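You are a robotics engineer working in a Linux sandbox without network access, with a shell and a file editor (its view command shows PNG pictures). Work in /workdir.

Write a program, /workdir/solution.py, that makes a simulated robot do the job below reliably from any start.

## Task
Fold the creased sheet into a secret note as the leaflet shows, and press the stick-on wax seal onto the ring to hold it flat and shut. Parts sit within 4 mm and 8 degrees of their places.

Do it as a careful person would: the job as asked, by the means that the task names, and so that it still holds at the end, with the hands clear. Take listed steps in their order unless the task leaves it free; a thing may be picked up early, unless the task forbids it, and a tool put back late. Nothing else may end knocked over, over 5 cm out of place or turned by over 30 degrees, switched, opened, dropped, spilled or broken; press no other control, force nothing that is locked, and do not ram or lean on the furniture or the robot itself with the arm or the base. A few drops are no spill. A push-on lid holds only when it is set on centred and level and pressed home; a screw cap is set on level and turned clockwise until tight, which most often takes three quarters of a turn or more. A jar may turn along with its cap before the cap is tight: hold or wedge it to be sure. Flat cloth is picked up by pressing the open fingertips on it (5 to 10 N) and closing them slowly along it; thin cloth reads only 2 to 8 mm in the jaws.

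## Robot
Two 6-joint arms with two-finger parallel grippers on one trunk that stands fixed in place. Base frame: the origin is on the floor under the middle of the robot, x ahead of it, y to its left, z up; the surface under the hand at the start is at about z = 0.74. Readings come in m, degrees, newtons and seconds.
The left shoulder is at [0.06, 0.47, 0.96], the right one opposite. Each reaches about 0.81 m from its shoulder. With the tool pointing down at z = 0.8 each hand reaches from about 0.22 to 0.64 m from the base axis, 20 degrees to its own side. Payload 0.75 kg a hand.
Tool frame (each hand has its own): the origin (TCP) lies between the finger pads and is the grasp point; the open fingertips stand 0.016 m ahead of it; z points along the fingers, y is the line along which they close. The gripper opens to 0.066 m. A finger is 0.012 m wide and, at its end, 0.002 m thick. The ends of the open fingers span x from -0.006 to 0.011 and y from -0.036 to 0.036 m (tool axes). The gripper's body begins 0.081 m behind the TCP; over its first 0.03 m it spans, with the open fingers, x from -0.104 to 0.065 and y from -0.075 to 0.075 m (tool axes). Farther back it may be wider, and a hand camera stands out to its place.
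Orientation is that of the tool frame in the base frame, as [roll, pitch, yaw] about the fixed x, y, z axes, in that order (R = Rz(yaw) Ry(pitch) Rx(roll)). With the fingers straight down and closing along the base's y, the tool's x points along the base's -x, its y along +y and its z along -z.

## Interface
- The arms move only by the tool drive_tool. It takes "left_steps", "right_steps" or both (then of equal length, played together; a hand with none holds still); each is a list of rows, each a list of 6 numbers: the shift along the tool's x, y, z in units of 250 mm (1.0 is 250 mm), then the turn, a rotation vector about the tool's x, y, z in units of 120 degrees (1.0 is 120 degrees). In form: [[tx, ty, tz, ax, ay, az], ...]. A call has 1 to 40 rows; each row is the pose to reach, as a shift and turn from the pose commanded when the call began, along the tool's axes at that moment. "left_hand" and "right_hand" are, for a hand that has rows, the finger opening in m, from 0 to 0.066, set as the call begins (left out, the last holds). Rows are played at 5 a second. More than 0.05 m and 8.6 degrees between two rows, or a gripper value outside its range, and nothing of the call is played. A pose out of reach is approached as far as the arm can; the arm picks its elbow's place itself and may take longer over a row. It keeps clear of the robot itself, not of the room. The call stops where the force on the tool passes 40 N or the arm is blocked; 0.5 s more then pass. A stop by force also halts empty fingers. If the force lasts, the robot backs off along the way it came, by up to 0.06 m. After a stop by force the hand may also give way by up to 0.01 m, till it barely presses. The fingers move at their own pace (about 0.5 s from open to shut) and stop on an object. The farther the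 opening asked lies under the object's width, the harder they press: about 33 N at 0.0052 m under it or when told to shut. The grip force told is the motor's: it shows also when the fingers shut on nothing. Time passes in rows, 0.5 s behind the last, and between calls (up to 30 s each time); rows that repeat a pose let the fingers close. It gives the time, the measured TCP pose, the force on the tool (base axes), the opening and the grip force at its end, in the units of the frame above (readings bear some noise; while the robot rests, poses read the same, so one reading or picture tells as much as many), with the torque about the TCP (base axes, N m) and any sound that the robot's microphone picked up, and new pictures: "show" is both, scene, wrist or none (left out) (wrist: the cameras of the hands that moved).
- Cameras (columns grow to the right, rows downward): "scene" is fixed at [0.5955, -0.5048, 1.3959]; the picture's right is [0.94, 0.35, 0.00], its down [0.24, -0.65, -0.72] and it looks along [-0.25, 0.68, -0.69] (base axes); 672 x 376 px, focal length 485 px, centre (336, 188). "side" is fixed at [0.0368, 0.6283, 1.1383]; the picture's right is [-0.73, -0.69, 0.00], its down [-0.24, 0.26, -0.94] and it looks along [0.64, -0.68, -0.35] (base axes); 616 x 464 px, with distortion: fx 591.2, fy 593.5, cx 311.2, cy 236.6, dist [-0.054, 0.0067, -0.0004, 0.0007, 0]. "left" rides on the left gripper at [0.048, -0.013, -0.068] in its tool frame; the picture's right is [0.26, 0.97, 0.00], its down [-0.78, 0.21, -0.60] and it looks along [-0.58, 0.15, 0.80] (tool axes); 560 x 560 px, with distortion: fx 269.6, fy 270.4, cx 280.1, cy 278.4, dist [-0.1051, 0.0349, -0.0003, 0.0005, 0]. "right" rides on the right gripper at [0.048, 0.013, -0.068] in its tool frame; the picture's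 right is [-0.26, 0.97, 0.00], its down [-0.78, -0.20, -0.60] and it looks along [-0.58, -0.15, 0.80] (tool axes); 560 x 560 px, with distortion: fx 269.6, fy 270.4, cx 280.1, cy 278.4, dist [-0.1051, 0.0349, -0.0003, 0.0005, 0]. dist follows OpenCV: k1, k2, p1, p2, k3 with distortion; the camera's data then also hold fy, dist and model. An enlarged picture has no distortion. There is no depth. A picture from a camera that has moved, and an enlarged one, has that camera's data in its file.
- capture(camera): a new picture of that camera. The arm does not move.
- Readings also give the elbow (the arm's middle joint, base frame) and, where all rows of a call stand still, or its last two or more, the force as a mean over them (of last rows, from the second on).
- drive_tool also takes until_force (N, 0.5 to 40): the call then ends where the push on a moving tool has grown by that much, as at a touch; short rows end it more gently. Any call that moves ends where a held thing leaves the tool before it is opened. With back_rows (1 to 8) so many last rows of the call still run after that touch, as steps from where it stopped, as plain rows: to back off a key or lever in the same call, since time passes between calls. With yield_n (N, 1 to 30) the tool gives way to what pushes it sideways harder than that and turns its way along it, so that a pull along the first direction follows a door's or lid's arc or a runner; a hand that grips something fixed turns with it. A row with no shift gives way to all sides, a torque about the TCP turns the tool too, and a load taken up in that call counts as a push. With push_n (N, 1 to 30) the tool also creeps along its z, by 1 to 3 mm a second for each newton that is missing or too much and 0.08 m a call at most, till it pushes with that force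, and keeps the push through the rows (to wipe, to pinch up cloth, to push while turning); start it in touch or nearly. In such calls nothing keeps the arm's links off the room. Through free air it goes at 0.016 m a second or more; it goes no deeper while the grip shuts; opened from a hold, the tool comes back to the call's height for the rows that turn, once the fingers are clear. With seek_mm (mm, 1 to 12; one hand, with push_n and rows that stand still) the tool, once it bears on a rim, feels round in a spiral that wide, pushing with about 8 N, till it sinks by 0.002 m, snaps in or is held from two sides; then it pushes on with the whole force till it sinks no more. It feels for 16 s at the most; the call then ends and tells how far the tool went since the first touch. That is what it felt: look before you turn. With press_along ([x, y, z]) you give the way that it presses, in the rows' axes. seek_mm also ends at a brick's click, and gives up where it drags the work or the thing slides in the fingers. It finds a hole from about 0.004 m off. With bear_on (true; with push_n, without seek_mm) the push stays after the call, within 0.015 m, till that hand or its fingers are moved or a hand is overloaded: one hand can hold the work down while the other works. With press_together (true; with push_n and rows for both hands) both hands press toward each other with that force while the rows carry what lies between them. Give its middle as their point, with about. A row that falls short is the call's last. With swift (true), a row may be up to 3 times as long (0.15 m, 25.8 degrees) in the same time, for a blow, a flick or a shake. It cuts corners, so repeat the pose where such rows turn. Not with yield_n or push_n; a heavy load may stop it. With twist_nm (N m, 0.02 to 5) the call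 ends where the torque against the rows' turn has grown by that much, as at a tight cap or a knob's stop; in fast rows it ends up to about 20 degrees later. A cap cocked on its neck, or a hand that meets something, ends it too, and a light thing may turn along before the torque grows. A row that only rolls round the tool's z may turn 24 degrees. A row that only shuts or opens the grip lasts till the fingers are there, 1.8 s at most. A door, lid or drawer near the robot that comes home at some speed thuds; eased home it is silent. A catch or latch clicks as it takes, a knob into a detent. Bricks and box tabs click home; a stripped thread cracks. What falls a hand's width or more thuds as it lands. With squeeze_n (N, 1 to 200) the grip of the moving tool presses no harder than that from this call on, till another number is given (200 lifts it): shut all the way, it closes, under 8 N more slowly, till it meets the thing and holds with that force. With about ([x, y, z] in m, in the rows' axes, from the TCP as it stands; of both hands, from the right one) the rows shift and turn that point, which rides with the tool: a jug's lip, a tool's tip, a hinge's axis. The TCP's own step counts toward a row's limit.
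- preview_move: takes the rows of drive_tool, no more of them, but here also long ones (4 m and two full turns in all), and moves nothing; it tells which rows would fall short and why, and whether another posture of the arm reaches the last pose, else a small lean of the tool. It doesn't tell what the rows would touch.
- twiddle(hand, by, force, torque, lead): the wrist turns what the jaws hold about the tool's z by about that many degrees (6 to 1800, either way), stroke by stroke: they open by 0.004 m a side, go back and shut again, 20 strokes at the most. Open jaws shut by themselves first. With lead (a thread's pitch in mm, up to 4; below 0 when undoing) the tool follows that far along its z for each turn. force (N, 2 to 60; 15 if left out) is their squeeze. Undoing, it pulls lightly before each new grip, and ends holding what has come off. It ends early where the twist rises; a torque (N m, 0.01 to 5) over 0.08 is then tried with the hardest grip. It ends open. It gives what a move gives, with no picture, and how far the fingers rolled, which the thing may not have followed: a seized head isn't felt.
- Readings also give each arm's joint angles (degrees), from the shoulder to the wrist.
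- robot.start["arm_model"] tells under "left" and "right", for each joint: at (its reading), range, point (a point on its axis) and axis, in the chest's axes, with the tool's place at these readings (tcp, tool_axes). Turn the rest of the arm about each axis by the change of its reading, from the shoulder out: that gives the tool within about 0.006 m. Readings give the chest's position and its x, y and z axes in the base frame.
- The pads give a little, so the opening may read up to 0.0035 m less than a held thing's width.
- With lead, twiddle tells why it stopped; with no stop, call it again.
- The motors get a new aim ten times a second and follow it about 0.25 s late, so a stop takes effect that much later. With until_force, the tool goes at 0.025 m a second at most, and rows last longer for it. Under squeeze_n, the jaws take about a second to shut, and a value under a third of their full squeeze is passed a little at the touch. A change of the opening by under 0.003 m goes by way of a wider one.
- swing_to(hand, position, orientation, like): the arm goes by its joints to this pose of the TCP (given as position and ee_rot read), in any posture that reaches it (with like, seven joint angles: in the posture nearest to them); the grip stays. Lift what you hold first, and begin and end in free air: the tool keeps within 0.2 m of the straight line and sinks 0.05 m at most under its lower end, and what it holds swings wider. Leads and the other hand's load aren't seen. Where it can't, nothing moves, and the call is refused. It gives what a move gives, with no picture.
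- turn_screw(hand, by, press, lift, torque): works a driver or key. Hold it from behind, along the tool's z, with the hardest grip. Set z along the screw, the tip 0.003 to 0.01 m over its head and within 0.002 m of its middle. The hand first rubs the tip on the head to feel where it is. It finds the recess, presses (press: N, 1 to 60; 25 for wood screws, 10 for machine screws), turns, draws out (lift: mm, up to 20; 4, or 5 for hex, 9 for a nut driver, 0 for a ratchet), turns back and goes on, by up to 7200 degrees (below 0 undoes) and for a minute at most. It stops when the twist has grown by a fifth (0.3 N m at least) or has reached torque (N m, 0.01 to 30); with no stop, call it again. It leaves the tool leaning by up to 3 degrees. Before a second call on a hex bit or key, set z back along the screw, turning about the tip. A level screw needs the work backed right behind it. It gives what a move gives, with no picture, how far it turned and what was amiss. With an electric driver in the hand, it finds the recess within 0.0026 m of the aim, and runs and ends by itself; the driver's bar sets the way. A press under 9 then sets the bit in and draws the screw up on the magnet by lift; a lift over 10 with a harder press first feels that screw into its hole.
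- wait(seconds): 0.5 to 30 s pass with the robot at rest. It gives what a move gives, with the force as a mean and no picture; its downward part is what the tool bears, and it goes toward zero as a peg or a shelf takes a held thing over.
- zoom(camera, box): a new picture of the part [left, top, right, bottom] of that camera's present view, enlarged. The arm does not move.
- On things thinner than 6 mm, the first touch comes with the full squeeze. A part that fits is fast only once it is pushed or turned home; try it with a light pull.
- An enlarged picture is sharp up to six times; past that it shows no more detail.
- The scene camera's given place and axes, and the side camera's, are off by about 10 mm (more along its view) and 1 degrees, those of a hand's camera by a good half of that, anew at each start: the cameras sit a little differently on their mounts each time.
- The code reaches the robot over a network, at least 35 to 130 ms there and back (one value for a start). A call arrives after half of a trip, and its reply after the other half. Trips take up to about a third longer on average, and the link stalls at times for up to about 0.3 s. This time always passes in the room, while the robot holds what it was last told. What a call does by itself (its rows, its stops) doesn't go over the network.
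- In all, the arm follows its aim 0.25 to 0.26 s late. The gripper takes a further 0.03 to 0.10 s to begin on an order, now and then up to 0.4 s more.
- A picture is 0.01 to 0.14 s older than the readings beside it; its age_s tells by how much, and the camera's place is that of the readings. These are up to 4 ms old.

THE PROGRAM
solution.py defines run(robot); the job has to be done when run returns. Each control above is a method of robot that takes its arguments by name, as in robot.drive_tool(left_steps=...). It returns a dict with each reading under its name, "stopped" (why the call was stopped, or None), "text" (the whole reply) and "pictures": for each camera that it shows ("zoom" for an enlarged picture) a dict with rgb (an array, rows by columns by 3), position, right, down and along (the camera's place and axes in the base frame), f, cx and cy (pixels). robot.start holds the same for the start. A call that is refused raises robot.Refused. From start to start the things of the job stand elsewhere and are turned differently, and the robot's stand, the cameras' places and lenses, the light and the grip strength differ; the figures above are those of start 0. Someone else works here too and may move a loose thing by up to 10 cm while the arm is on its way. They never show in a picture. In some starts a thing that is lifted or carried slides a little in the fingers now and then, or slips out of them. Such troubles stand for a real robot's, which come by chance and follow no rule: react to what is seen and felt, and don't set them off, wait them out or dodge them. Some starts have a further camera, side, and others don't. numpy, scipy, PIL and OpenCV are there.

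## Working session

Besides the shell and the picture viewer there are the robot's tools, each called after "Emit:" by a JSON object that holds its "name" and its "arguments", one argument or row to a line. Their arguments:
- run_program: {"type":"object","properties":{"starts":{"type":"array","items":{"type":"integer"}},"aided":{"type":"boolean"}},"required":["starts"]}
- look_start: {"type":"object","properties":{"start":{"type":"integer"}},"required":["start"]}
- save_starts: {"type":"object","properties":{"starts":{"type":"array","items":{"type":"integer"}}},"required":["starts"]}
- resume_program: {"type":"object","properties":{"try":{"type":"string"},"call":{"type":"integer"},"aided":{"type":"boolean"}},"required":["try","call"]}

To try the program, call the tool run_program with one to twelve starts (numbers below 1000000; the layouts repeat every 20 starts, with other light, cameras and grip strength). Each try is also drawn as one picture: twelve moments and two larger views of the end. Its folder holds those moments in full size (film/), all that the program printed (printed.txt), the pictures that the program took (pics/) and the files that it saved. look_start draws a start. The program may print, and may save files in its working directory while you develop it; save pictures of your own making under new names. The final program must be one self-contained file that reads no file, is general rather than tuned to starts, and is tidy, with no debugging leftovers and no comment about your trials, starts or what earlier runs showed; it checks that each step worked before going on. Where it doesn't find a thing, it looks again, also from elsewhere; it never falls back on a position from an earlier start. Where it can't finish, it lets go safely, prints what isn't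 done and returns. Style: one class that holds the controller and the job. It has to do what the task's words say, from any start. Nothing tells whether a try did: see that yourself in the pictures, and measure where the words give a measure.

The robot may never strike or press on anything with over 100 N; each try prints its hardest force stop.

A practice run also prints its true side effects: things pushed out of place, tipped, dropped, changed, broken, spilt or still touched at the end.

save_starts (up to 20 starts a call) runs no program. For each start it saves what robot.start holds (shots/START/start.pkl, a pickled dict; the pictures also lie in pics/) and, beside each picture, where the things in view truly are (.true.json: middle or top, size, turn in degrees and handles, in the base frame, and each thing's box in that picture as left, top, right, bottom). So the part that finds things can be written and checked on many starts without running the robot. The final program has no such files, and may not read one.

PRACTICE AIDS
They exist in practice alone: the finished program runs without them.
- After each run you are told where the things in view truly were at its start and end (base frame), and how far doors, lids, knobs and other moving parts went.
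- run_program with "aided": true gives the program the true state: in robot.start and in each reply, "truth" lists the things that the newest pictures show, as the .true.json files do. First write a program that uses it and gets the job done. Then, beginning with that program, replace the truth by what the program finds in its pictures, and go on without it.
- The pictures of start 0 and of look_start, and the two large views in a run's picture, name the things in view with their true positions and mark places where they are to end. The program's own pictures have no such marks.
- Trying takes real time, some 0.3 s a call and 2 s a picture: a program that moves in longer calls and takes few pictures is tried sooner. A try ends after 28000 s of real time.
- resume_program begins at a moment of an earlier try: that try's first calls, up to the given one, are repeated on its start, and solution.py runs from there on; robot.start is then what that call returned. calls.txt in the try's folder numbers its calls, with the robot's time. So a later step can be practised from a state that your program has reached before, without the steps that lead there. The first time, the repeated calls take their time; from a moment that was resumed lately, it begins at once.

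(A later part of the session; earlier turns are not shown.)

```bash
cd /workdir; ls; wc -l p1.py p2.py p3.py p4.py dev.py; cat b.sh; cat p1.py
```

```text
__pycache__
b.sh
core.py
dev.py
ex1.py
ex2.py
ex3.py
ex4.py
ex5.py
ex6.py
exlib.py
last.sh
lg.sh
mk.sh
mock.py
mont.py
off.py
old
p1.py
p2.py
p3.py
p4.py
pics
plt.py
psim.py
runs
shots
sm.sh
solution.py
start0
t1.py
t10.py
t11.py
t12.py
t13.py
t14.py
t15.py
t16.py
t17.py
t18.py
t19.py
t2.py
t20.py
t21.py
t3.py
t4.py
t5.py
t6.py
t7.py
t8.py
t9.py
top.py
  303 p1.py
  334 p2.py
  358 p3.py
  323 p4.py
   81 dev.py
 1399 total
#!/bin/bash
cat p1.py p2.py p3.py p4.py > core.py
cat core.py dev.py $1 > solution.py; python3 -m py_compile solution.py
"""Fold a creased sheet into a secret note and close it with a stick-on seal."""
from itertools import product

import cv2
import numpy as np
from scipy.spatial.distance import cdist
from scipy.spatial.transform import Rotation

DEG = np.pi / 180
TABLE = 0.74
UP = np.array([0.0, 0.0, 1.0])

# The sheet's frame: X along the long creases, Y from the flap toward the hem.
HALF_LENGTH, HALF_MIDDLE, HEM_WIDTH, FLAP_WIDTH, CORNER_LEG = 0.1397, 0.046, 0.055, 0.069, 0.065
HINGE_HEIGHTS = [0.00035, 0.00025, 0.00025, 0.00075]
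RING, RING_RADIUS = np.array([0, -0.018, 0.0015]), 0.0245
SEAL_THICKNESS, STAR_AREA, HOLDER_TOP, HOLDER_BEHIND, HOLDER_RADIUS = 0.004, 245e-6, TABLE + 0.045, 0.032, 0.056
FRESH_ANGLES = np.array([17.8, 16.0, 16.0, 19.9]) * DEG
CARRIED_ANGLES = np.array([90.0, 0.0, 0.0, 65.0]) * DEG
PINCHED_ANGLES = np.array([49.0, 0.0, 0.0, 26.0]) * DEG
PRESSED_ANGLES = np.array([174.0, 162.0, 162.0, 170.0]) * DEG
HELD_ANGLES = np.array([180.0, 162.0, 162.0, 170.0]) * DEG
FOLDED_ANGLES = np.array([165.0, 150.0, 150.0, 160.0]) * DEG

# The job's steps. One hand works at each, and the other holds the sheet on one of these spots.
FLAP, LEFT_CORNER, RIGHT_CORNER, HEM, SEAL = STEPS = range(5)
STEP_NAMES = ("front flap", "left corner", "right corner", "hem", "seal")
WORKER = ("right", "left", "left", "left", "right")
HOLD_SPOTS = ([(x, 0.036) for x in (-0.115, -0.08, 0.08, 0.115)], [(0.02, -0.028), (0.045, -0.028), (0.07, -0.028)],
              [(-0.02, -0.028), (-0.055, -0.028), (-0.095, -0.033)], [(x, -0.034) for x in (-0.095, -0.05, 0.05, 0.095)],
              [(x, 0.02) for x in (-0.115, -0.09, 0.09, 0.115)])
DRAG_FORCE, HOLD_FORCE, PRESS_FORCE, SEAL_FORCE = 6.5, 8, 12, 18

# The arms: the six moving joints, their stiffness (N m/rad), their dead band from friction, and their safe range.
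HANDS = ("left", "right")
OTHER, SIDE = {"left": "right", "right": "left"}, {"left": 1, "right": -1}
JOINTS = [0, 1, 3, 4, 5, 6]
STIFFNESS = np.array([43.0, 265.0, 227.0, 10.0, 37.0, 10.0])
DEAD_BAND = np.array([0.12, 0.85, 0.5, 0.28, 0.35, 0.25]) * DEG
SAFE_JOINTS = np.array([(-160, -90, 30, -160, 10, -170), (160, 68, 165, 160, 122, 170)]) * DEG
SAG_PER_NM = 0.145 * DEG
UPPER_ARM, FOREARM, WRIST_BEHIND = 0.306, 0.3, 0.2
WIDE, SEAL_OPENING, TIP_AHEAD, TIP_SIDE = 0.066, 0.058, 0.016, 0.0026
TIP_CORNERS = np.array([(TIP_SIDE + x, y, TIP_AHEAD) for x in (-0.005, 0.005) for y in (-0.0024, 0.0024)])

# How far each arm may be off (six joints, its base, its camera's mount), and a single picture's pose.
ARM_SPREAD = np.r_[np.array([1.5, 1.5, 1.5, 3, 2, 2]) * DEG, [0.006] * 3, [0.9 * DEG] * 3,
                   0.004, 0.004, 0.009, [0.6 * DEG] * 3]
PICTURE_SPREAD = np.r_[[0.0004] * 3, [0.1 * DEG] * 3]

# The room: the robot's trunk, the leaflet's backward slope, the chart of the table and the places tried for the sheet.
TRUNK_FRONT, TRUNK_TOP, WORK_AREA_RIGHT, LEAFLET_SLOPE = 0.178, 0.84, -0.28, 0.45
WORK_AREA_MIDDLE = (0.42, 0.13)
CHART = np.stack(np.meshgrid(np.arange(0.1, 0.8, 0.004), np.arange(-0.08, 0.441, 0.01), [TABLE]), -1)[:, :, 0]
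STATIONS = np.mgrid[0.29:0.471:0.012, -0.03:0.196:0.016].reshape(2, -1).T
AMPLE, ENOUGH = 0.02, 0.01


def turn(vector):
    return cv2.Rodrigues(np.asarray(vector, float))[0]


def turn_vector(matrix):
    return Rotation.from_matrix(matrix).as_rotvec()


def pose(rotation=np.eye(3), position=(0, 0, 0)):
    out = np.eye(4)
    out[:3, :3], out[:3, 3] = rotation, position
    return out


def nudge(six):
    return pose(turn(six[3:]), six[:3])


def unnudge(frame):
    return np.r_[frame[:3, 3], cv2.Rodrigues(frame[:3, :3])[0][:, 0] if np.trace(frame[:3, :3]) < 2.99
                 else (frame[[2, 0, 1], [1, 2, 0]] - frame[[1, 2, 0], [2, 0, 1]]) / 2]


def apply(frame, points):
    return np.asarray(points) @ frame[:3, :3].T + frame[:3, 3]


def unit(vectors):
    return vectors / (np.linalg.norm(vectors, axis=-1, keepdims=True) + 1e-12)


def wrap(angle):
    return (angle + np.pi) % (2 * np.pi) - np.pi


def bearing(angle):
    return np.stack([np.cos(angle), np.sin(angle), np.zeros(np.shape(angle))], -1)


def azimuth(vector):
    return np.arctan2(vector[..., 1], vector[..., 0])


def on_table(places):
    """The frames of one or many places (x, y, turn) on the table."""
    x, y, spin = np.moveaxis(np.asarray(places, float), -1, 0)
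    frames = np.tile(pose(position=UP * TABLE), (*x.shape, 1, 1))
    frames[..., 0, 0], frames[..., 0, 1], frames[..., 0, 3] = np.cos(spin), -np.sin(spin), x
    frames[..., 1, 0], frames[..., 1, 1], frames[..., 1, 3] = np.sin(spin), np.cos(spin), y
    return frames


def place_of(frame):
    return np.r_[frame[:2, 3], azimuth(frame[:3, 0])]


def stations(spin):
    return np.c_[STATIONS, np.full(len(STATIONS), spin)]


def attitude(heading, lean=0.0, back=0.0):
    """Fingers down, the camera's side toward `heading`, the wrist leaning toward `back`."""
    return turn(np.cross(UP, bearing(back)) * lean) @ turn(UP * heading) @ np.diag([1.0, -1.0, -1.0])


def tip_at(point, rotation, across=0.0):
    """The tool's pose that puts the fingers' end, `across` beside the middle, on a point."""
    return pose(rotation, np.asarray(point) - rotation @ [TIP_SIDE, across, TIP_AHEAD])


def touch(point, rotation):
    """The tool's pose that rests the lowest part of the shut fingers on a point."""
    corners = TIP_CORNERS @ rotation.T
    weight = np.exp((corners[:, 2].min() - corners[:, 2]) / 2e-4)
    return pose(rotation, point - weight @ corners / weight.sum())


def shifted(frame, shift):
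    return pose(position=shift) @ frame


def lifted(frame, height):
    return shifted(frame, UP * height)


def between(start, end, step, step_turn=6 * DEG):
    """Poses on the straight way from start (left out) to end."""
    spin = turn_vector(start[:3, :3].T @ end[:3, :3])
    shift = end[:3, 3] - start[:3, 3]
    count = int(max(np.linalg.norm(shift) / step, np.linalg.norm(spin) / step_turn)) + 1
    return [pose(start[:3, :3] @ turn(spin * t), start[:3, 3] + shift * t) for t in np.arange(1, count + 1) / count]


def project(picture, points):
    """Pixel indices of points given in the camera's frame."""
    depth = np.maximum(points[..., 2], 1e-3)
    x, y = points[..., 0] / depth, points[..., 1] / depth
    k = picture.get("dist", np.zeros(5))
    r2 = np.minimum(x * x + y * y, 4)
    gain = 1 + k[0] * r2 + k[1] * r2 * r2
    u = x * gain + 2 * k[2] * x * y + k[3] * (r2 + 2 * x * x)
    v = y * gain + k[2] * (r2 + 2 * y * y) + 2 * k[3] * x * y
    return np.stack([picture["cx"] + picture["f"] * u, picture["cy"] + picture.get("fy", picture["f"]) * v], -1) - 0.5


def rays(picture, pixels):
    """The directions, in the camera's frame, in which pixels look."""
    matrix = np.array([[picture["f"], 0, picture["cx"]], [0, picture["fy"], picture["cy"]], [0, 0, 1]])
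    flat = cv2.undistortPoints(np.reshape(pixels, (-1, 1, 2)) + 0.5, matrix, np.array(picture["dist"]))
    return cv2.convertPointsToHomogeneous(flat).reshape(*np.shape(pixels)[:-1], 3)


def camera_pose(picture):
    u, _, v = np.linalg.svd(np.array([picture["right"], picture["down"], picture["along"]]).T)
    return pose(u @ v, picture["position"])


def sample(image, pixels):
    """The image's values at any array of pixel positions; zero outside it."""
    flat = np.clip(pixels.reshape(-1, 2), -9, 9999).astype("f4")
    padded = np.pad(flat, ((0, -len(flat) % 1024 or 1024), (0, 0))).reshape(-1, 1024, 2)
    values = cv2.remap(image, padded, None, cv2.INTER_LINEAR).reshape(-1, *image.shape[2:])
    return values[:len(flat)].reshape(*pixels.shape[:-1], *image.shape[2:])


def covered(outlines, ways):
    """Whether rays from the camera pass through any of some convex outlines, all in the camera's frame."""
    walls = [np.cross(outline, np.roll(outline, -1, 0)) * np.sign(np.linalg.det(outline[:3])) for outline in outlines]
    return np.any([(ways @ wall.T > 0).all(-1) for wall in walls], 0)


def greenness(rgb):
    return (rgb[..., 1] - (rgb[..., 0] + rgb[..., 2]) / 2) / (rgb[..., 1] + 8)


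def is_table(rgb):
    return (greenness(rgb) > 0.12) & (rgb[..., 1] > 45)


def is_paper(rgb):
    return (greenness(rgb) < 0.09) & (rgb.min(-1) > 80)


def hinge(fold, angle):
    """A panel's frame in that of its crease; the crease's axis lies a little above the paper."""
    return lifted(nudge([0, 0, 0, -angle, 0, 0]) @ pose(position=-UP * HINGE_HEIGHTS[fold]), HINGE_HEIGHTS[fold])


def crease_frames(angles):
    """For each crease its frame: origin in its middle, x along it, its unfolded panel toward -y, z up."""
    flap = pose(position=(0, -HALF_MIDDLE, 0))
    flap_back = flap @ hinge(FLAP, angles[FLAP]) @ nudge([0, 0, 0, 0, np.pi, 0])
    corners = [flap_back @ nudge([-side * (HALF_LENGTH - CORNER_LEG / 2), CORNER_LEG / 2 - FLAP_WIDTH, 0,
                                  0, 0, -side * np.pi / 4]) for side in (-1, 1)]
    return [flap, *corners, nudge([0, HALF_MIDDLE, 0, 0, 0, np.pi])]


def panels(angles):
    """The outlines of flap, left corner, right corner, hem and middle, in the sheet's frame."""
    a, b, c = HALF_LENGTH, HALF_LENGTH - CORNER_LEG, CORNER_LEG / np.sqrt(2)
    stub = CORNER_LEG - FLAP_WIDTH
    corner = [(-c, 0), (0, -c), (c, 0)]
    shapes = [[(-a, 0), (-a, stub), (-b, -FLAP_WIDTH), (b, -FLAP_WIDTH), (a, stub), (a, 0)], corner, corner,
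              [(-a, 0), (-a, -HEM_WIDTH), (a, -HEM_WIDTH), (a, 0)],
              [(-a, -HALF_MIDDLE), (a, -HALF_MIDDLE), (a, HALF_MIDDLE), (-a, HALF_MIDDLE)]]
    frames = [frame @ hinge(fold, angles[fold]) for fold, frame in enumerate(crease_frames(angles))] + [np.eye(4)]
    return [np.array(shape) @ frame[:3, :2].T + frame[:3, 3] for shape, frame in zip(shapes, frames)]


def edge_weights(spacing):
    """Matrices that turn the panels' stacked vertices into points along their edges and the edges' ways; creases count once."""
    shapes = panels(FRESH_ANGLES)
    vertices = np.vstack(shapes)
    pick, points, ways, first = np.eye(len(vertices)), [], [], 0
    for shape in shapes:
        for i in (1, 3) if shape is shapes[-1] else range(len(shape)):
            a, b = pick[first + i], pick[first + (i + 1) % len(shape)]
            count = int(np.linalg.norm((b - a) @ vertices) / spacing)
            points += [a + (b - a) * (k + 0.5) / count for k in range(count)]
            ways += [b - a] * count
        first += len(shape)
    return np.array(points), np.array(ways)


EDGE_POINTS, EDGE_WAYS = edge_weights(0.004)


def finger_lines(opening):
    """The edges of the fingers that a hand's camera sees against the room, in the tool's frame."""
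    lines = np.array([[(7.5, 0, 16), (-2.2, 0, 16)], [(-2.2, 0, 16), (-18.5, 4.5, -30)],
                      [(7.5, 2.35, 16), (13.8, 15.76, -15)]]) * 1e-3 + [0, opening / 2, 0]
    return np.concatenate([lines, lines * [1, -1, 1]])


def normals(picture, points, ways):
    """Pixels of points in the camera's frame and the unit normals of the edges through them."""
    pixels = project(picture, points)
    return pixels, unit(project(picture, points + unit(ways) * 1e-4) - pixels)[:, ::-1] * [1, -1]


def find_steps(image, pixels, outward, reach, judge):
    """Search along each normal for the strongest step that `judge` accepts; gives its pixel and success."""
    offsets = np.arange(-reach - 4, reach + 4.01, 0.5)
    profiles = sample(image, pixels[:, None] + offsets[:, None] * outward[:, None])
    middle = np.arange(8, len(offsets) - 8)
    level, accepted = judge(profiles, middle - 7, middle + 7)
    strength = np.where(accepted, level[:, middle - 2] - level[:, middle + 2], 0)
    around = middle[strength.argmax(1), None] + np.arange(-4, 4)
    weight = np.take_along_axis(np.maximum(-np.diff(level), 0), around, 1) ** 2
    shift = (weight * (offsets[around] + 0.25)).sum(1) / (weight.sum(1) + 1e-9)
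    return pixels + shift[:, None] * outward, strength.max(1) > 10


def paper_to_table(profiles, inner, outer):
    level, green = (profiles[..., 0] + profiles[..., 2]) / 2, greenness(profiles)
    return level, ((green[:, outer] > green[:, inner] + 0.06) & (green[:, outer] > 0.1) & (green[:, inner] < 0.09)
                   & (level[:, inner] > 60) & (level[:, inner] > 1.25 * level[:, outer]))


def finger_to_room(profiles, inner, outer):
    return -profiles, (profiles[:, inner] < 80) & (profiles[:, inner] > 0) & (profiles[:, outer] > 1.5 * profiles[:, inner] + 20)


def slopes(function, x):
    value = function(x)
    return value, np.array([function(x + step) - value for step in np.eye(len(x)) * 1e-6]).T * 1e6


def refine(residuals, guess, spread, scale, rounds=3):
    """Robust least squares with a prior around zero; gives the solution, its residuals and weighted slopes."""
    prior = np.diag(np.asarray(spread) ** -2.0)
    for _ in range(rounds):
        miss, slope = slopes(residuals, guess)
        weight = 1 / (scale ** 2 + miss ** 2)
        guess = guess - np.linalg.solve(prior + slope.T @ (slope * weight[:, None]), prior @ guess + slope.T @ (weight * miss))
    return guess, residuals(guess), slope * np.sqrt(weight)[:, None]


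def condense(slope, miss, scale, noise):
    """Boil pixel residuals down to a few whitened rows, allowing for noise that all of them share."""
    basis, rows = np.linalg.qr(slope)
    white = np.linalg.inv(np.linalg.cholesky(np.eye(len(rows)) + (rows * noise ** 2) @ rows.T))
    return white @ rows, white @ basis.T @ (miss / np.hypot(scale, miss))
```

```bash
cd /workdir; cat p2.py
```

```text
def hand_balls(tools, opening):
    """Centres and radii of balls that cover a hand at the given poses; the first eight are the fingers."""
    fingers = [(x, side * (opening / 2 + y), z, radius) for side in (-1, 1) for x, y, z, radius in (
        (0.002, 0.003, 0.004, 0.009), (0, 0.005, -0.012, 0.014), (0, 0.007, -0.032, 0.021), (0, 0.004, -0.056, 0.027))]
    rail = [(0, y, -0.093, 0.02) for y in np.linspace(-0.06, 0.06, 7)]
    body = [(0, 0, -0.125, 0.034), (0, 0, -0.16, 0.038), (0, 0, -0.2, 0.042), (0.03, 0, -0.095, 0.016),
            (0.055, 0, -0.078, 0.015), (-0.05, 0, -0.122, 0.02), (-0.083, 0, -0.114, 0.034)]
    balls = np.array(fingers + rail + body)
    return balls[:, :3] @ np.swapaxes(tools[..., :3, :3], -1, -2) + tools[..., None, :3, 3], balls[:, 3]


def hand_gap(tools, opening, other, other_opening):
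    """The least distance between a hand that goes through series of poses and the other hand."""
    (centres, radii), (others, other_radii) = hand_balls(tools, opening), hand_balls(other, other_opening)
    distances = cdist(centres.reshape(-1, 3), others) - other_radii
    return (distances.min(1).reshape(centres.shape[:-1]) - radii).min((-1, -2))


def posture(shoulder, tools):
    """The arm's six joint angles for tool poses, but for their signs and zeros."""
    ahead = tools[..., :3, 2]
    reach = tools[..., :3, 3] - WRIST_BEHIND * ahead - shoulder
    stretch, across = np.linalg.norm(reach, axis=-1), unit(np.cross(UP, reach))
    rise, dip = (np.arccos(np.clip((stretch ** 2 + a * a - b * b) / (2 * stretch * a), -1, 1))
                 for a, b in ((UPPER_ARM, FOREARM), (FOREARM, UPPER_ARM)))
    forearm = np.cos(dip)[..., None] * unit(reach) + np.sin(dip)[..., None] * np.cross(across, unit(reach))
    pivot = unit(np.cross(forearm, ahead))
    return np.stack([azimuth(reach), -rise - np.arcsin(reach[..., 2] / stretch), rise + dip,
                     np.arctan2((np.cross(across, pivot) * forearm).sum(-1), (across * pivot).sum(-1)),
                     np.arccos(np.clip((forearm * ahead).sum(-1), -1, 1)),
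                     np.arctan2((pivot * tools[..., :3, 0]).sum(-1), (pivot * tools[..., :3, 1]).sum(-1))], -1)


def outside(beside, above):
    """The signed distance from a block, given the distances beside and above it."""
    return np.where((beside > 0) & (above > 0), np.hypot(beside, above), np.maximum(beside, above))


def parked(hand):
    return pose(attitude(np.pi), (0.32, SIDE[hand] * 0.31, TABLE + 0.22))


def on_arc(along, radius, angle):
    """In a crease's frame, a point on its panel's way over."""
    return np.array([along, -radius * np.cos(angle), radius * np.sin(angle)])


def hold_options(step):
    """Ways to hold the sheet down with shut fingers that lean away from the work: above the spot, and on it."""
    away = SIDE[OTHER[WORKER[step]]] * 90
    holds = [touch((*spot, 0), attitude(heading * DEG, lean * DEG, (away + swing) * DEG)) for spot in HOLD_SPOTS[step]
             for lean in (25, 38) for swing in (0, -35, 35) for heading in (180, 135, 225, away)]
    heights = [(centres[8:, 2] - radii[8:]).min() for centres, radii in (hand_balls(hold, 0) for hold in holds)]
    return np.array([(lifted(hold, 0.05), hold) for hold, height in zip(holds, heights) if height > 0.03])


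def lift_options(fold, angles):
    """Ways to slide the lower of the open fingers under a panel and lead it over its crease."""
    radius = (0.044, 0.028, 0.028, 0.036)[fold]
    alongs = {FLAP: (0, -0.05, 0.05), HEM: (0, -0.05, 0.05, -0.1, 0.1)}.get(fold, (0,))
    skews = (0, -15, 15) if fold in (FLAP, HEM) else (0, -22, 22, -45, 45, -62, 62)
    under, options = max(angles[fold] - 12 * DEG, 0.4 * angles[fold], 0.002 / radius), []
    for along, skew, facing, last_lean in product(alongs, skews, (1, -1), (25, 40)):
        back = (skew - 90) * DEG
        arc = [tip_at(on_arc(along, radius, angle), attitude(back + facing * np.pi / 2, lean * DEG, back), facing * WIDE / 2)
               for angle, lean in zip(np.linspace(under, 160 * DEG, 7), (45, 35 / 2 + last_lean / 2, *[last_lean] * 5))]
        start = shifted(arc[0], bearing(back) * 0.034)
        options.append([lifted(start, 0.05), start, *arc, lifted(arc[3], 0.05)])
    return crease_frames(angles)[fold] @ np.array(options)


def press_options(fold, angles):
    """Ways to push a standing panel down with shut fingers set across the crease, and the first and last spot to press."""
    radius, span = ((0.04, 0.03), (0.026, 0.01), (0.026, 0.01), (0.034, 0.025))[fold]
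    alongs = {FLAP: (0, -0.05, 0.05), HEM: (0, -0.05, 0.05, -0.09, 0.09)}.get(fold, (0,))
    options = []
    for along, (lean, swing), heading in product(alongs, ((12, 0), (20, 0), (20, -50), (20, 50)), (-90, 90, -65, -115, 65, 115)):
        rotation = attitude(heading * DEG, lean * DEG, (swing - 90) * DEG)
        push = [tip_at(on_arc(along, *at), rotation) for at in np.linspace((radius, 50 * DEG), (0.018, 160 * DEG), 5)]
        start = shifted(push[0], (0, -0.015, 0))
        spots = [touch((along + side * span, 0.0045, 0), rotation) for side in (-1, 1)]
        options.append([lifted(start, 0.05), start, *push, *spots, lifted(spots[1], 0.05)])
    return crease_frames(angles)[fold] @ np.array(options)


def pinch_options(angles):
    """Ways to pinch the edge of hem or flap: three poses of approach, one that carries the sheet, three that let go."""
    for fold, radius, alongs in ((FLAP, 0.044, (0, -0.04, 0.04)), (HEM, 0.037, (0, -0.06, 0.06))):
        for skew, along, heading in product((0, -28 * DEG, 28 * DEG), alongs, (0, np.pi)) if angles[fold] < 100 * DEG else ():
            grasp, carry = (tip_at(on_arc(along, radius + 0.005 * abs(skew), angle),
                                   attitude(heading, np.pi / 2 - angle, -np.pi / 2) @ turn((0, skew, 0)))
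                            for angle in np.maximum(angles[fold], (45 * DEG, CARRIED_ANGLES[fold])))
            start = shifted(grasp, (0, -0.021 * np.clip(2.25 - angles[fold] / (20 * DEG), 0, 1), 0))
            above = shifted(start, (0, -0.02 * (angles[fold] > 30 * DEG) * np.cos(angles[fold]), 0.05))
            if fold == HEM:
                leave = [lifted(carry, 0.025), lifted(grasp, 0.002), *(shifted(grasp, (0, -0.025, z)) for z in (0.002, 0.05))]
            else:
                leave = [lifted(carry, z) for z in (0.006, 0.003, 0.03, 0.06)]
            yield fold, crease_frames(angles)[fold] @ np.array([above, start, grasp, *leave])


def seal_grasp(lean):
    """In the frame of the seal's underside, the tool's pose that holds it by its rim."""
    return tip_at((0, 0, 0.005 * np.sin(lean)), attitude(-np.pi / 2, lean, -np.pi / 2))


def seal_options():
    """The way to set the seal on the ring, and ways to press its middle and its two sides with shut fingers."""
    setting = shifted(seal_grasp(0), RING)
    presses = [[touch(RING + (0, y, SEAL_THICKNESS), attitude(heading * DEG, lean * DEG, -np.pi / 2)) for y in (0, 0.015, -0.01)]
               for lean in (5, 15) for heading in (270, 225, 180)]
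    return np.array([(lifted(setting, 0.04), setting)]), np.array([(lifted(spots[0], 0.03), *spots) for spots in presses])


class NoteFolder:
    """The controller of both arms, and the job."""

    def __init__(self, robot):
        self.robot, self.reading = robot, robot.start
        self.links, self.mount, self.aim, self.goal, self.lag, self.way, self.opening = {}, {}, {}, {}, {}, {}, {}
        for hand in HANDS:
            model, chest = robot.start["arm_model"][hand], np.array(robot.start["chest position"])
            u, _, v = np.linalg.svd(np.array(model["tool_axes"]).T)
            links = self.links[hand] = {"axes": unit(np.array(model["axis"])[JOINTS]),
                                        "points": np.array(model["point"])[JOINTS] + chest,
                                        "at": np.array(model["at"])[JOINTS] * DEG,
                                        "signs": np.array([-SIDE[hand], 1, 1, -SIDE[hand], 1, -SIDE[hand]]),
                                        "tool": pose(u @ v, np.array(model["tcp"]) + chest)}
            links["zeros"] = links["at"] - links["signs"] * posture(self.shoulder(hand), links["tool"])
            self.mount[hand] = np.linalg.inv(self.read_pose(hand)) @ camera_pose(robot.start["pictures"][hand])
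            self.lag[hand], self.way[hand] = {1: -DEAD_BAND.copy(), -1: DEAD_BAND.copy()}, np.ones(6)
            self.opening[hand] = WIDE
        self.errors, self.finger_fits = {hand: np.zeros(18) for hand in HANDS}, {hand: [] for hand in HANDS}
        self.sightings, self.lays, self.lay, self.covariance = [], [], None, None
        self.free, self.far, self.near, self.left = np.zeros(CHART.shape[:2]), (0.8, 0), 0.1, 0.5
        self.seal, self.holder, self.grasp, self.ring = None, None, None, None
        self.calibrated, self.doubted = set(), None
        self.expect((*WORK_AREA_MIDDLE, 0), FRESH_ANGLES, 0.2)

    # ---- kinematics ----

    def read_pose(self, hand):
        rotation = Rotation.from_euler("xyz", self.reading[hand + "_ee_rot"], degrees=True).as_matrix()
        return pose(rotation, self.reading[hand + "_position"])

    def shoulder(self, hand):
        return self.links[hand]["points"][1]

    def chain(self, hand, joints):
        """The joints' axes, points on them and the tool's pose, as the motors tell them."""
        links = self.links[hand]
        rotation, shift, axes, points = np.eye(3), np.zeros(3), [], []
        for axis, point, angle in zip(links["axes"], links["points"], joints - links["at"]):
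            axes.append(rotation @ axis)
            points.append(rotation @ point + shift)
            rotation = rotation @ turn(axis * angle)
            shift = points[-1] - rotation @ point
        return np.array(axes), np.array(points), pose(rotation, shift) @ links["tool"]

    def invert(self, hand, target, joints):
        for _ in range(40):
            axes, points, tool = self.chain(hand, joints)
            miss = np.r_[target[:3, 3] - tool[:3, 3], turn_vector(target[:3, :3] @ tool[:3, :3].T)]
            if np.abs(miss).max() < 1e-6:
                return joints
            slope = np.vstack([np.cross(axes, tool[:3, 3] - points).T, axes.T])
            step = np.linalg.solve(slope.T @ slope + 1e-7 * np.eye(6), slope.T @ miss)
            joints = joints + step * min(1, 0.3 / np.abs(step).max())
        raise RuntimeError(f"the {hand} arm cannot reach {target[:3, 3].round(3)}")

    def joints(self, hand, tool=None):
        coarse = np.array(self.reading[hand + "_joint angles"])[JOINTS] * DEG
        return self.invert(hand, self.read_pose(hand) if tool is None else tool, coarse)

    def base_error(self, hand, errors):
        centre = self.shoulder(hand)
        return pose(position=centre) @ nudge(errors[6:12]) @ pose(position=-centre)

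    def true_pose(self, hand, joints=None, errors=None):
        """Where the tool truly is, by the estimate of the arm's errors."""
        joints = self.joints(hand) if joints is None else joints
        errors = self.errors[hand] if errors is None else errors
        return self.base_error(hand, errors) @ self.chain(hand, joints + errors[:6])[2]

    def true_camera(self, hand, joints, errors):
        return self.true_pose(hand, joints, errors) @ self.mount[hand] @ nudge(errors[12:18])

    def rough_joints(self, hand, targets):
        """Nearly the joint readings that truly put the tool at one or many poses."""
        links, errors = self.links[hand], self.errors[hand]
        angles = posture(self.shoulder(hand), np.linalg.inv(self.base_error(hand, errors)) @ targets)
        return wrap(links["zeros"] + links["signs"] * angles - errors[:6])

    def solve(self, hand, target):
        """The joint readings that truly put the tool at a pose."""
        errors = self.errors[hand]
        seed = self.rough_joints(hand, target) + errors[:6]
        return self.invert(hand, np.linalg.inv(self.base_error(hand, errors)) @ target, seed) - errors[:6]

    def sag(self, hand, joints):
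        axes, points, tool = self.chain(hand, joints)
        masses = [(0.8, (points[1] + points[2]) / 2, 1), (0.7, (points[2] + points[4]) / 2, 2),
                  (0.9, apply(tool, (-0.012, 0, -0.125)), 5)]
        torque = sum(np.cross(centre - points, -9.81 * mass * UP) * (np.arange(6) <= last)[:, None]
                     for mass, centre, last in masses)
        return SAG_PER_NM * (axes * torque).sum(1)

    def bend(self, hand, joints, force):
        """How far the soft joints must be led on for the fingers' end to bear down with a force."""
        axes, points, tool = self.chain(hand, joints)
        return (axes * np.cross(apply(tool, (TIP_SIDE, 0, TIP_AHEAD)) - points, -force * UP)).sum(1) / STIFFNESS

    # ---- motion ----

    def sync(self, hand):
        """Make the commanded pose a known one: the pose where the hand stands."""
        joints = self.joints(hand)
        self.reading = self.robot.swing_to(hand=hand, position=self.reading[hand + "_position"],
                                           orientation=self.reading[hand + "_ee_rot"],
                                           like=self.reading[hand + "_joint angles"])
        self.aim[hand], self.goal[hand] = joints, self.joints(hand)

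    def play(self, hand, aims):
        """Command a series of joint positions. If the arm is stopped, its command is no longer known."""
        rows = [self.chain(hand, self.aim[hand])[2]]
        for aim in aims:
            rows += between(rows[-1], self.chain(hand, aim)[2], 0.045, 8 * DEG)
        self.aim[hand] = None
        while len(rows) > 1:
            relative = [np.linalg.inv(rows[0]) @ row for row in rows[1:21]]
            steps = [np.r_[row[:3, 3] / 0.25, turn_vector(row[:3, :3]) / (120 * DEG)].tolist() for row in relative]
            self.reading = self.robot.drive_tool(**{hand + "_steps": steps, hand + "_hand": self.opening[hand]})
            if self.reading["stopped"] or "out of reach" in self.reading["text"]:
                raise RuntimeError(f"the {hand} hand was stopped: {self.reading['stopped'] or 'out of reach'}")
            rows = rows[len(steps):]
        self.aim[hand] = aims[-1]

    def aim_for(self, hand, joints, way):
        """The command at which joints that come the given way stop at these readings."""
        return joints - self.sag(hand, joints) - np.where(way > 0, self.lag[hand][1], self.lag[hand][-1])

    def follow(self, hand, track):
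        """Go through a series of joint readings, with sag and friction allowed for."""
        aims = []
        for joints in track:
            moved = np.abs(joints - self.goal[hand]) > 0.04 * DEG
            self.way[hand] = np.where(moved, np.sign(joints - self.goal[hand]), self.way[hand])
            self.goal[hand] = np.where(moved, joints, self.goal[hand])
            aims.append(self.aim_for(hand, joints, self.way[hand]))
        self.play(hand, aims)

    def track(self, hand, poses, step):
        """The joint readings along straight lines through true poses."""
        track = [self.solve(hand, waypoint) for start, end in zip(poses, poses[1:])
                 for waypoint in between(start, end, step, min(7 * DEG, step * 8))]
        if np.abs(np.diff([self.solve(hand, poses[0]), *track], axis=0)).max() > np.pi / 2:
            raise RuntimeError(f"the {hand} wrist cannot turn that far")
        return track

    def glide(self, hand, poses, step=0.01, force=0.0):
        """Go along straight lines through the given true poses, bearing down on the way if asked."""
        track = self.track(hand, [self.true_pose(hand), *poses], step)
        self.follow(hand, [joints + self.bend(hand, joints, force) for joints in track])

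    def rise(self, hand, height=0.05):
        self.glide(hand, [lifted(self.true_pose(hand), height)], 0.012)

    def settle(self, hand, target, within=0.0012):
        """Correct the hand in free air till it rests at the target, and learn the joints' friction."""
        for _ in range(6):
            joints = self.joints(hand)
            if np.linalg.norm((self.true_pose(hand, joints) - target)[:3, 3]) < within:
                break
            goal = self.solve(hand, target)
            way = np.sign(goal - joints)
            wanted = np.abs(goal - joints) > np.array([0.04, 0.04, 0.04, 0.1, 0.1, 0.3]) * DEG
            aim = np.where(wanted, self.aim_for(hand, goal, way), self.aim[hand])
            self.play(hand, [(self.aim[hand] + aim) / 2, aim])
            miss = np.clip(self.joints(hand) - goal, -0.3 * DEG, 0.3 * DEG)
            for sign in (1, -1):
                learnt = self.lag[hand][sign] + 0.7 * miss * (wanted & (way == sign))
                self.lag[hand][sign] = np.clip(learnt, -sign * DEAD_BAND - DEG, -sign * DEAD_BAND + DEG)
            self.way[hand] = np.where(wanted, way, self.way[hand])
        self.goal[hand] = self.joints(hand)
        if np.linalg.norm((self.true_pose(hand) - target)[:3, 3]) > 0.005:
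            raise RuntimeError(f"the {hand} hand does not get to its place")

    def bear(self, hand, target, force, rows=1):
        """Come down on a place from just above it, and bear on it with a force for so many rows."""
        self.glide(hand, [lifted(target, 0.005)], 0.008)
        self.settle(hand, lifted(target, 0.004))
        joints = self.solve(hand, target)
        bent = joints + self.bend(hand, joints, force)
        self.follow(hand, [*np.linspace(self.joints(hand), joints, 3)[1:],
                           *np.linspace(joints, bent, 3 + int(force / 5))[1:], *[bent] * rows])
        if (self.true_pose(hand) - target)[2, 3] > 0.0035:
            raise RuntimeError(f"something is under the {hand} hand")

    def travel(self, hand, target, opening=WIDE):
        """Rise, cross over by the joints clear of the other hand, and come down to the target."""
        if self.true_pose(hand)[2, 3] < TABLE + 0.05:
            self.rise(hand)
        here, other, routes = self.true_pose(hand), self.true_pose(OTHER[hand]), []
        for aside in (0, 0.04, 0.08, 0.12):
            ends = [shifted(end, (0, SIDE[hand] * aside, max(0, TABLE + 0.11 - end[2, 3]))) for end in (here, target)]
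            first, last = (self.rough_joints(hand, end) for end in ends)
            crossing = np.linspace(first, last, int(np.max(np.abs(last - first) / np.repeat([3 * DEG, 6 * DEG], 3))) + 2)
            tools = np.array([self.true_pose(hand, joints) for joints in crossing])
            gap = min(hand_gap(tools, WIDE, other, self.opening[OTHER[hand]]), self.room(hand, tools, WIDE))
            routes.append((min(gap, AMPLE) - aside / 50, ends, crossing))
            if gap > AMPLE:
                break
        _, ends, crossing = max(routes, key=lambda route: route[0])
        self.opening[hand] = opening
        self.follow(hand, [*self.track(hand, [here, ends[0]], 0.02), *crossing[1:-1], self.solve(hand, ends[1]),
                           *self.track(hand, [ends[1], target], 0.015)])

    def grip(self, hand, opening):
        self.opening[hand] = opening
        self.play(hand, [self.aim[hand]] * 3)

    def loaded(self, hand):
        return self.opening[hand] == 0 and self.reading[hand + "_gripper_width"] > 0.03

    def park(self, hand):
        """Take a hand up and out of the way; it opens unless it holds the seal."""
        if self.aim.get(hand) is None:
            up = self.read_pose(hand)[2, :3] * 0.015 / 0.25 * (self.read_pose(hand)[2, 3] < TABLE + 0.15)
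            self.reading = self.robot.drive_tool(**{hand + "_steps": [[*(up * k), 0, 0, 0] for k in range(6)],
                                                    hand + "_hand": self.opening[hand]})
            self.sync(hand)
        if np.linalg.norm((self.true_pose(hand) - parked(hand))[:3, 3]) > 0.05:
            self.travel(hand, parked(hand), 0 if self.loaded(hand) else WIDE)
```

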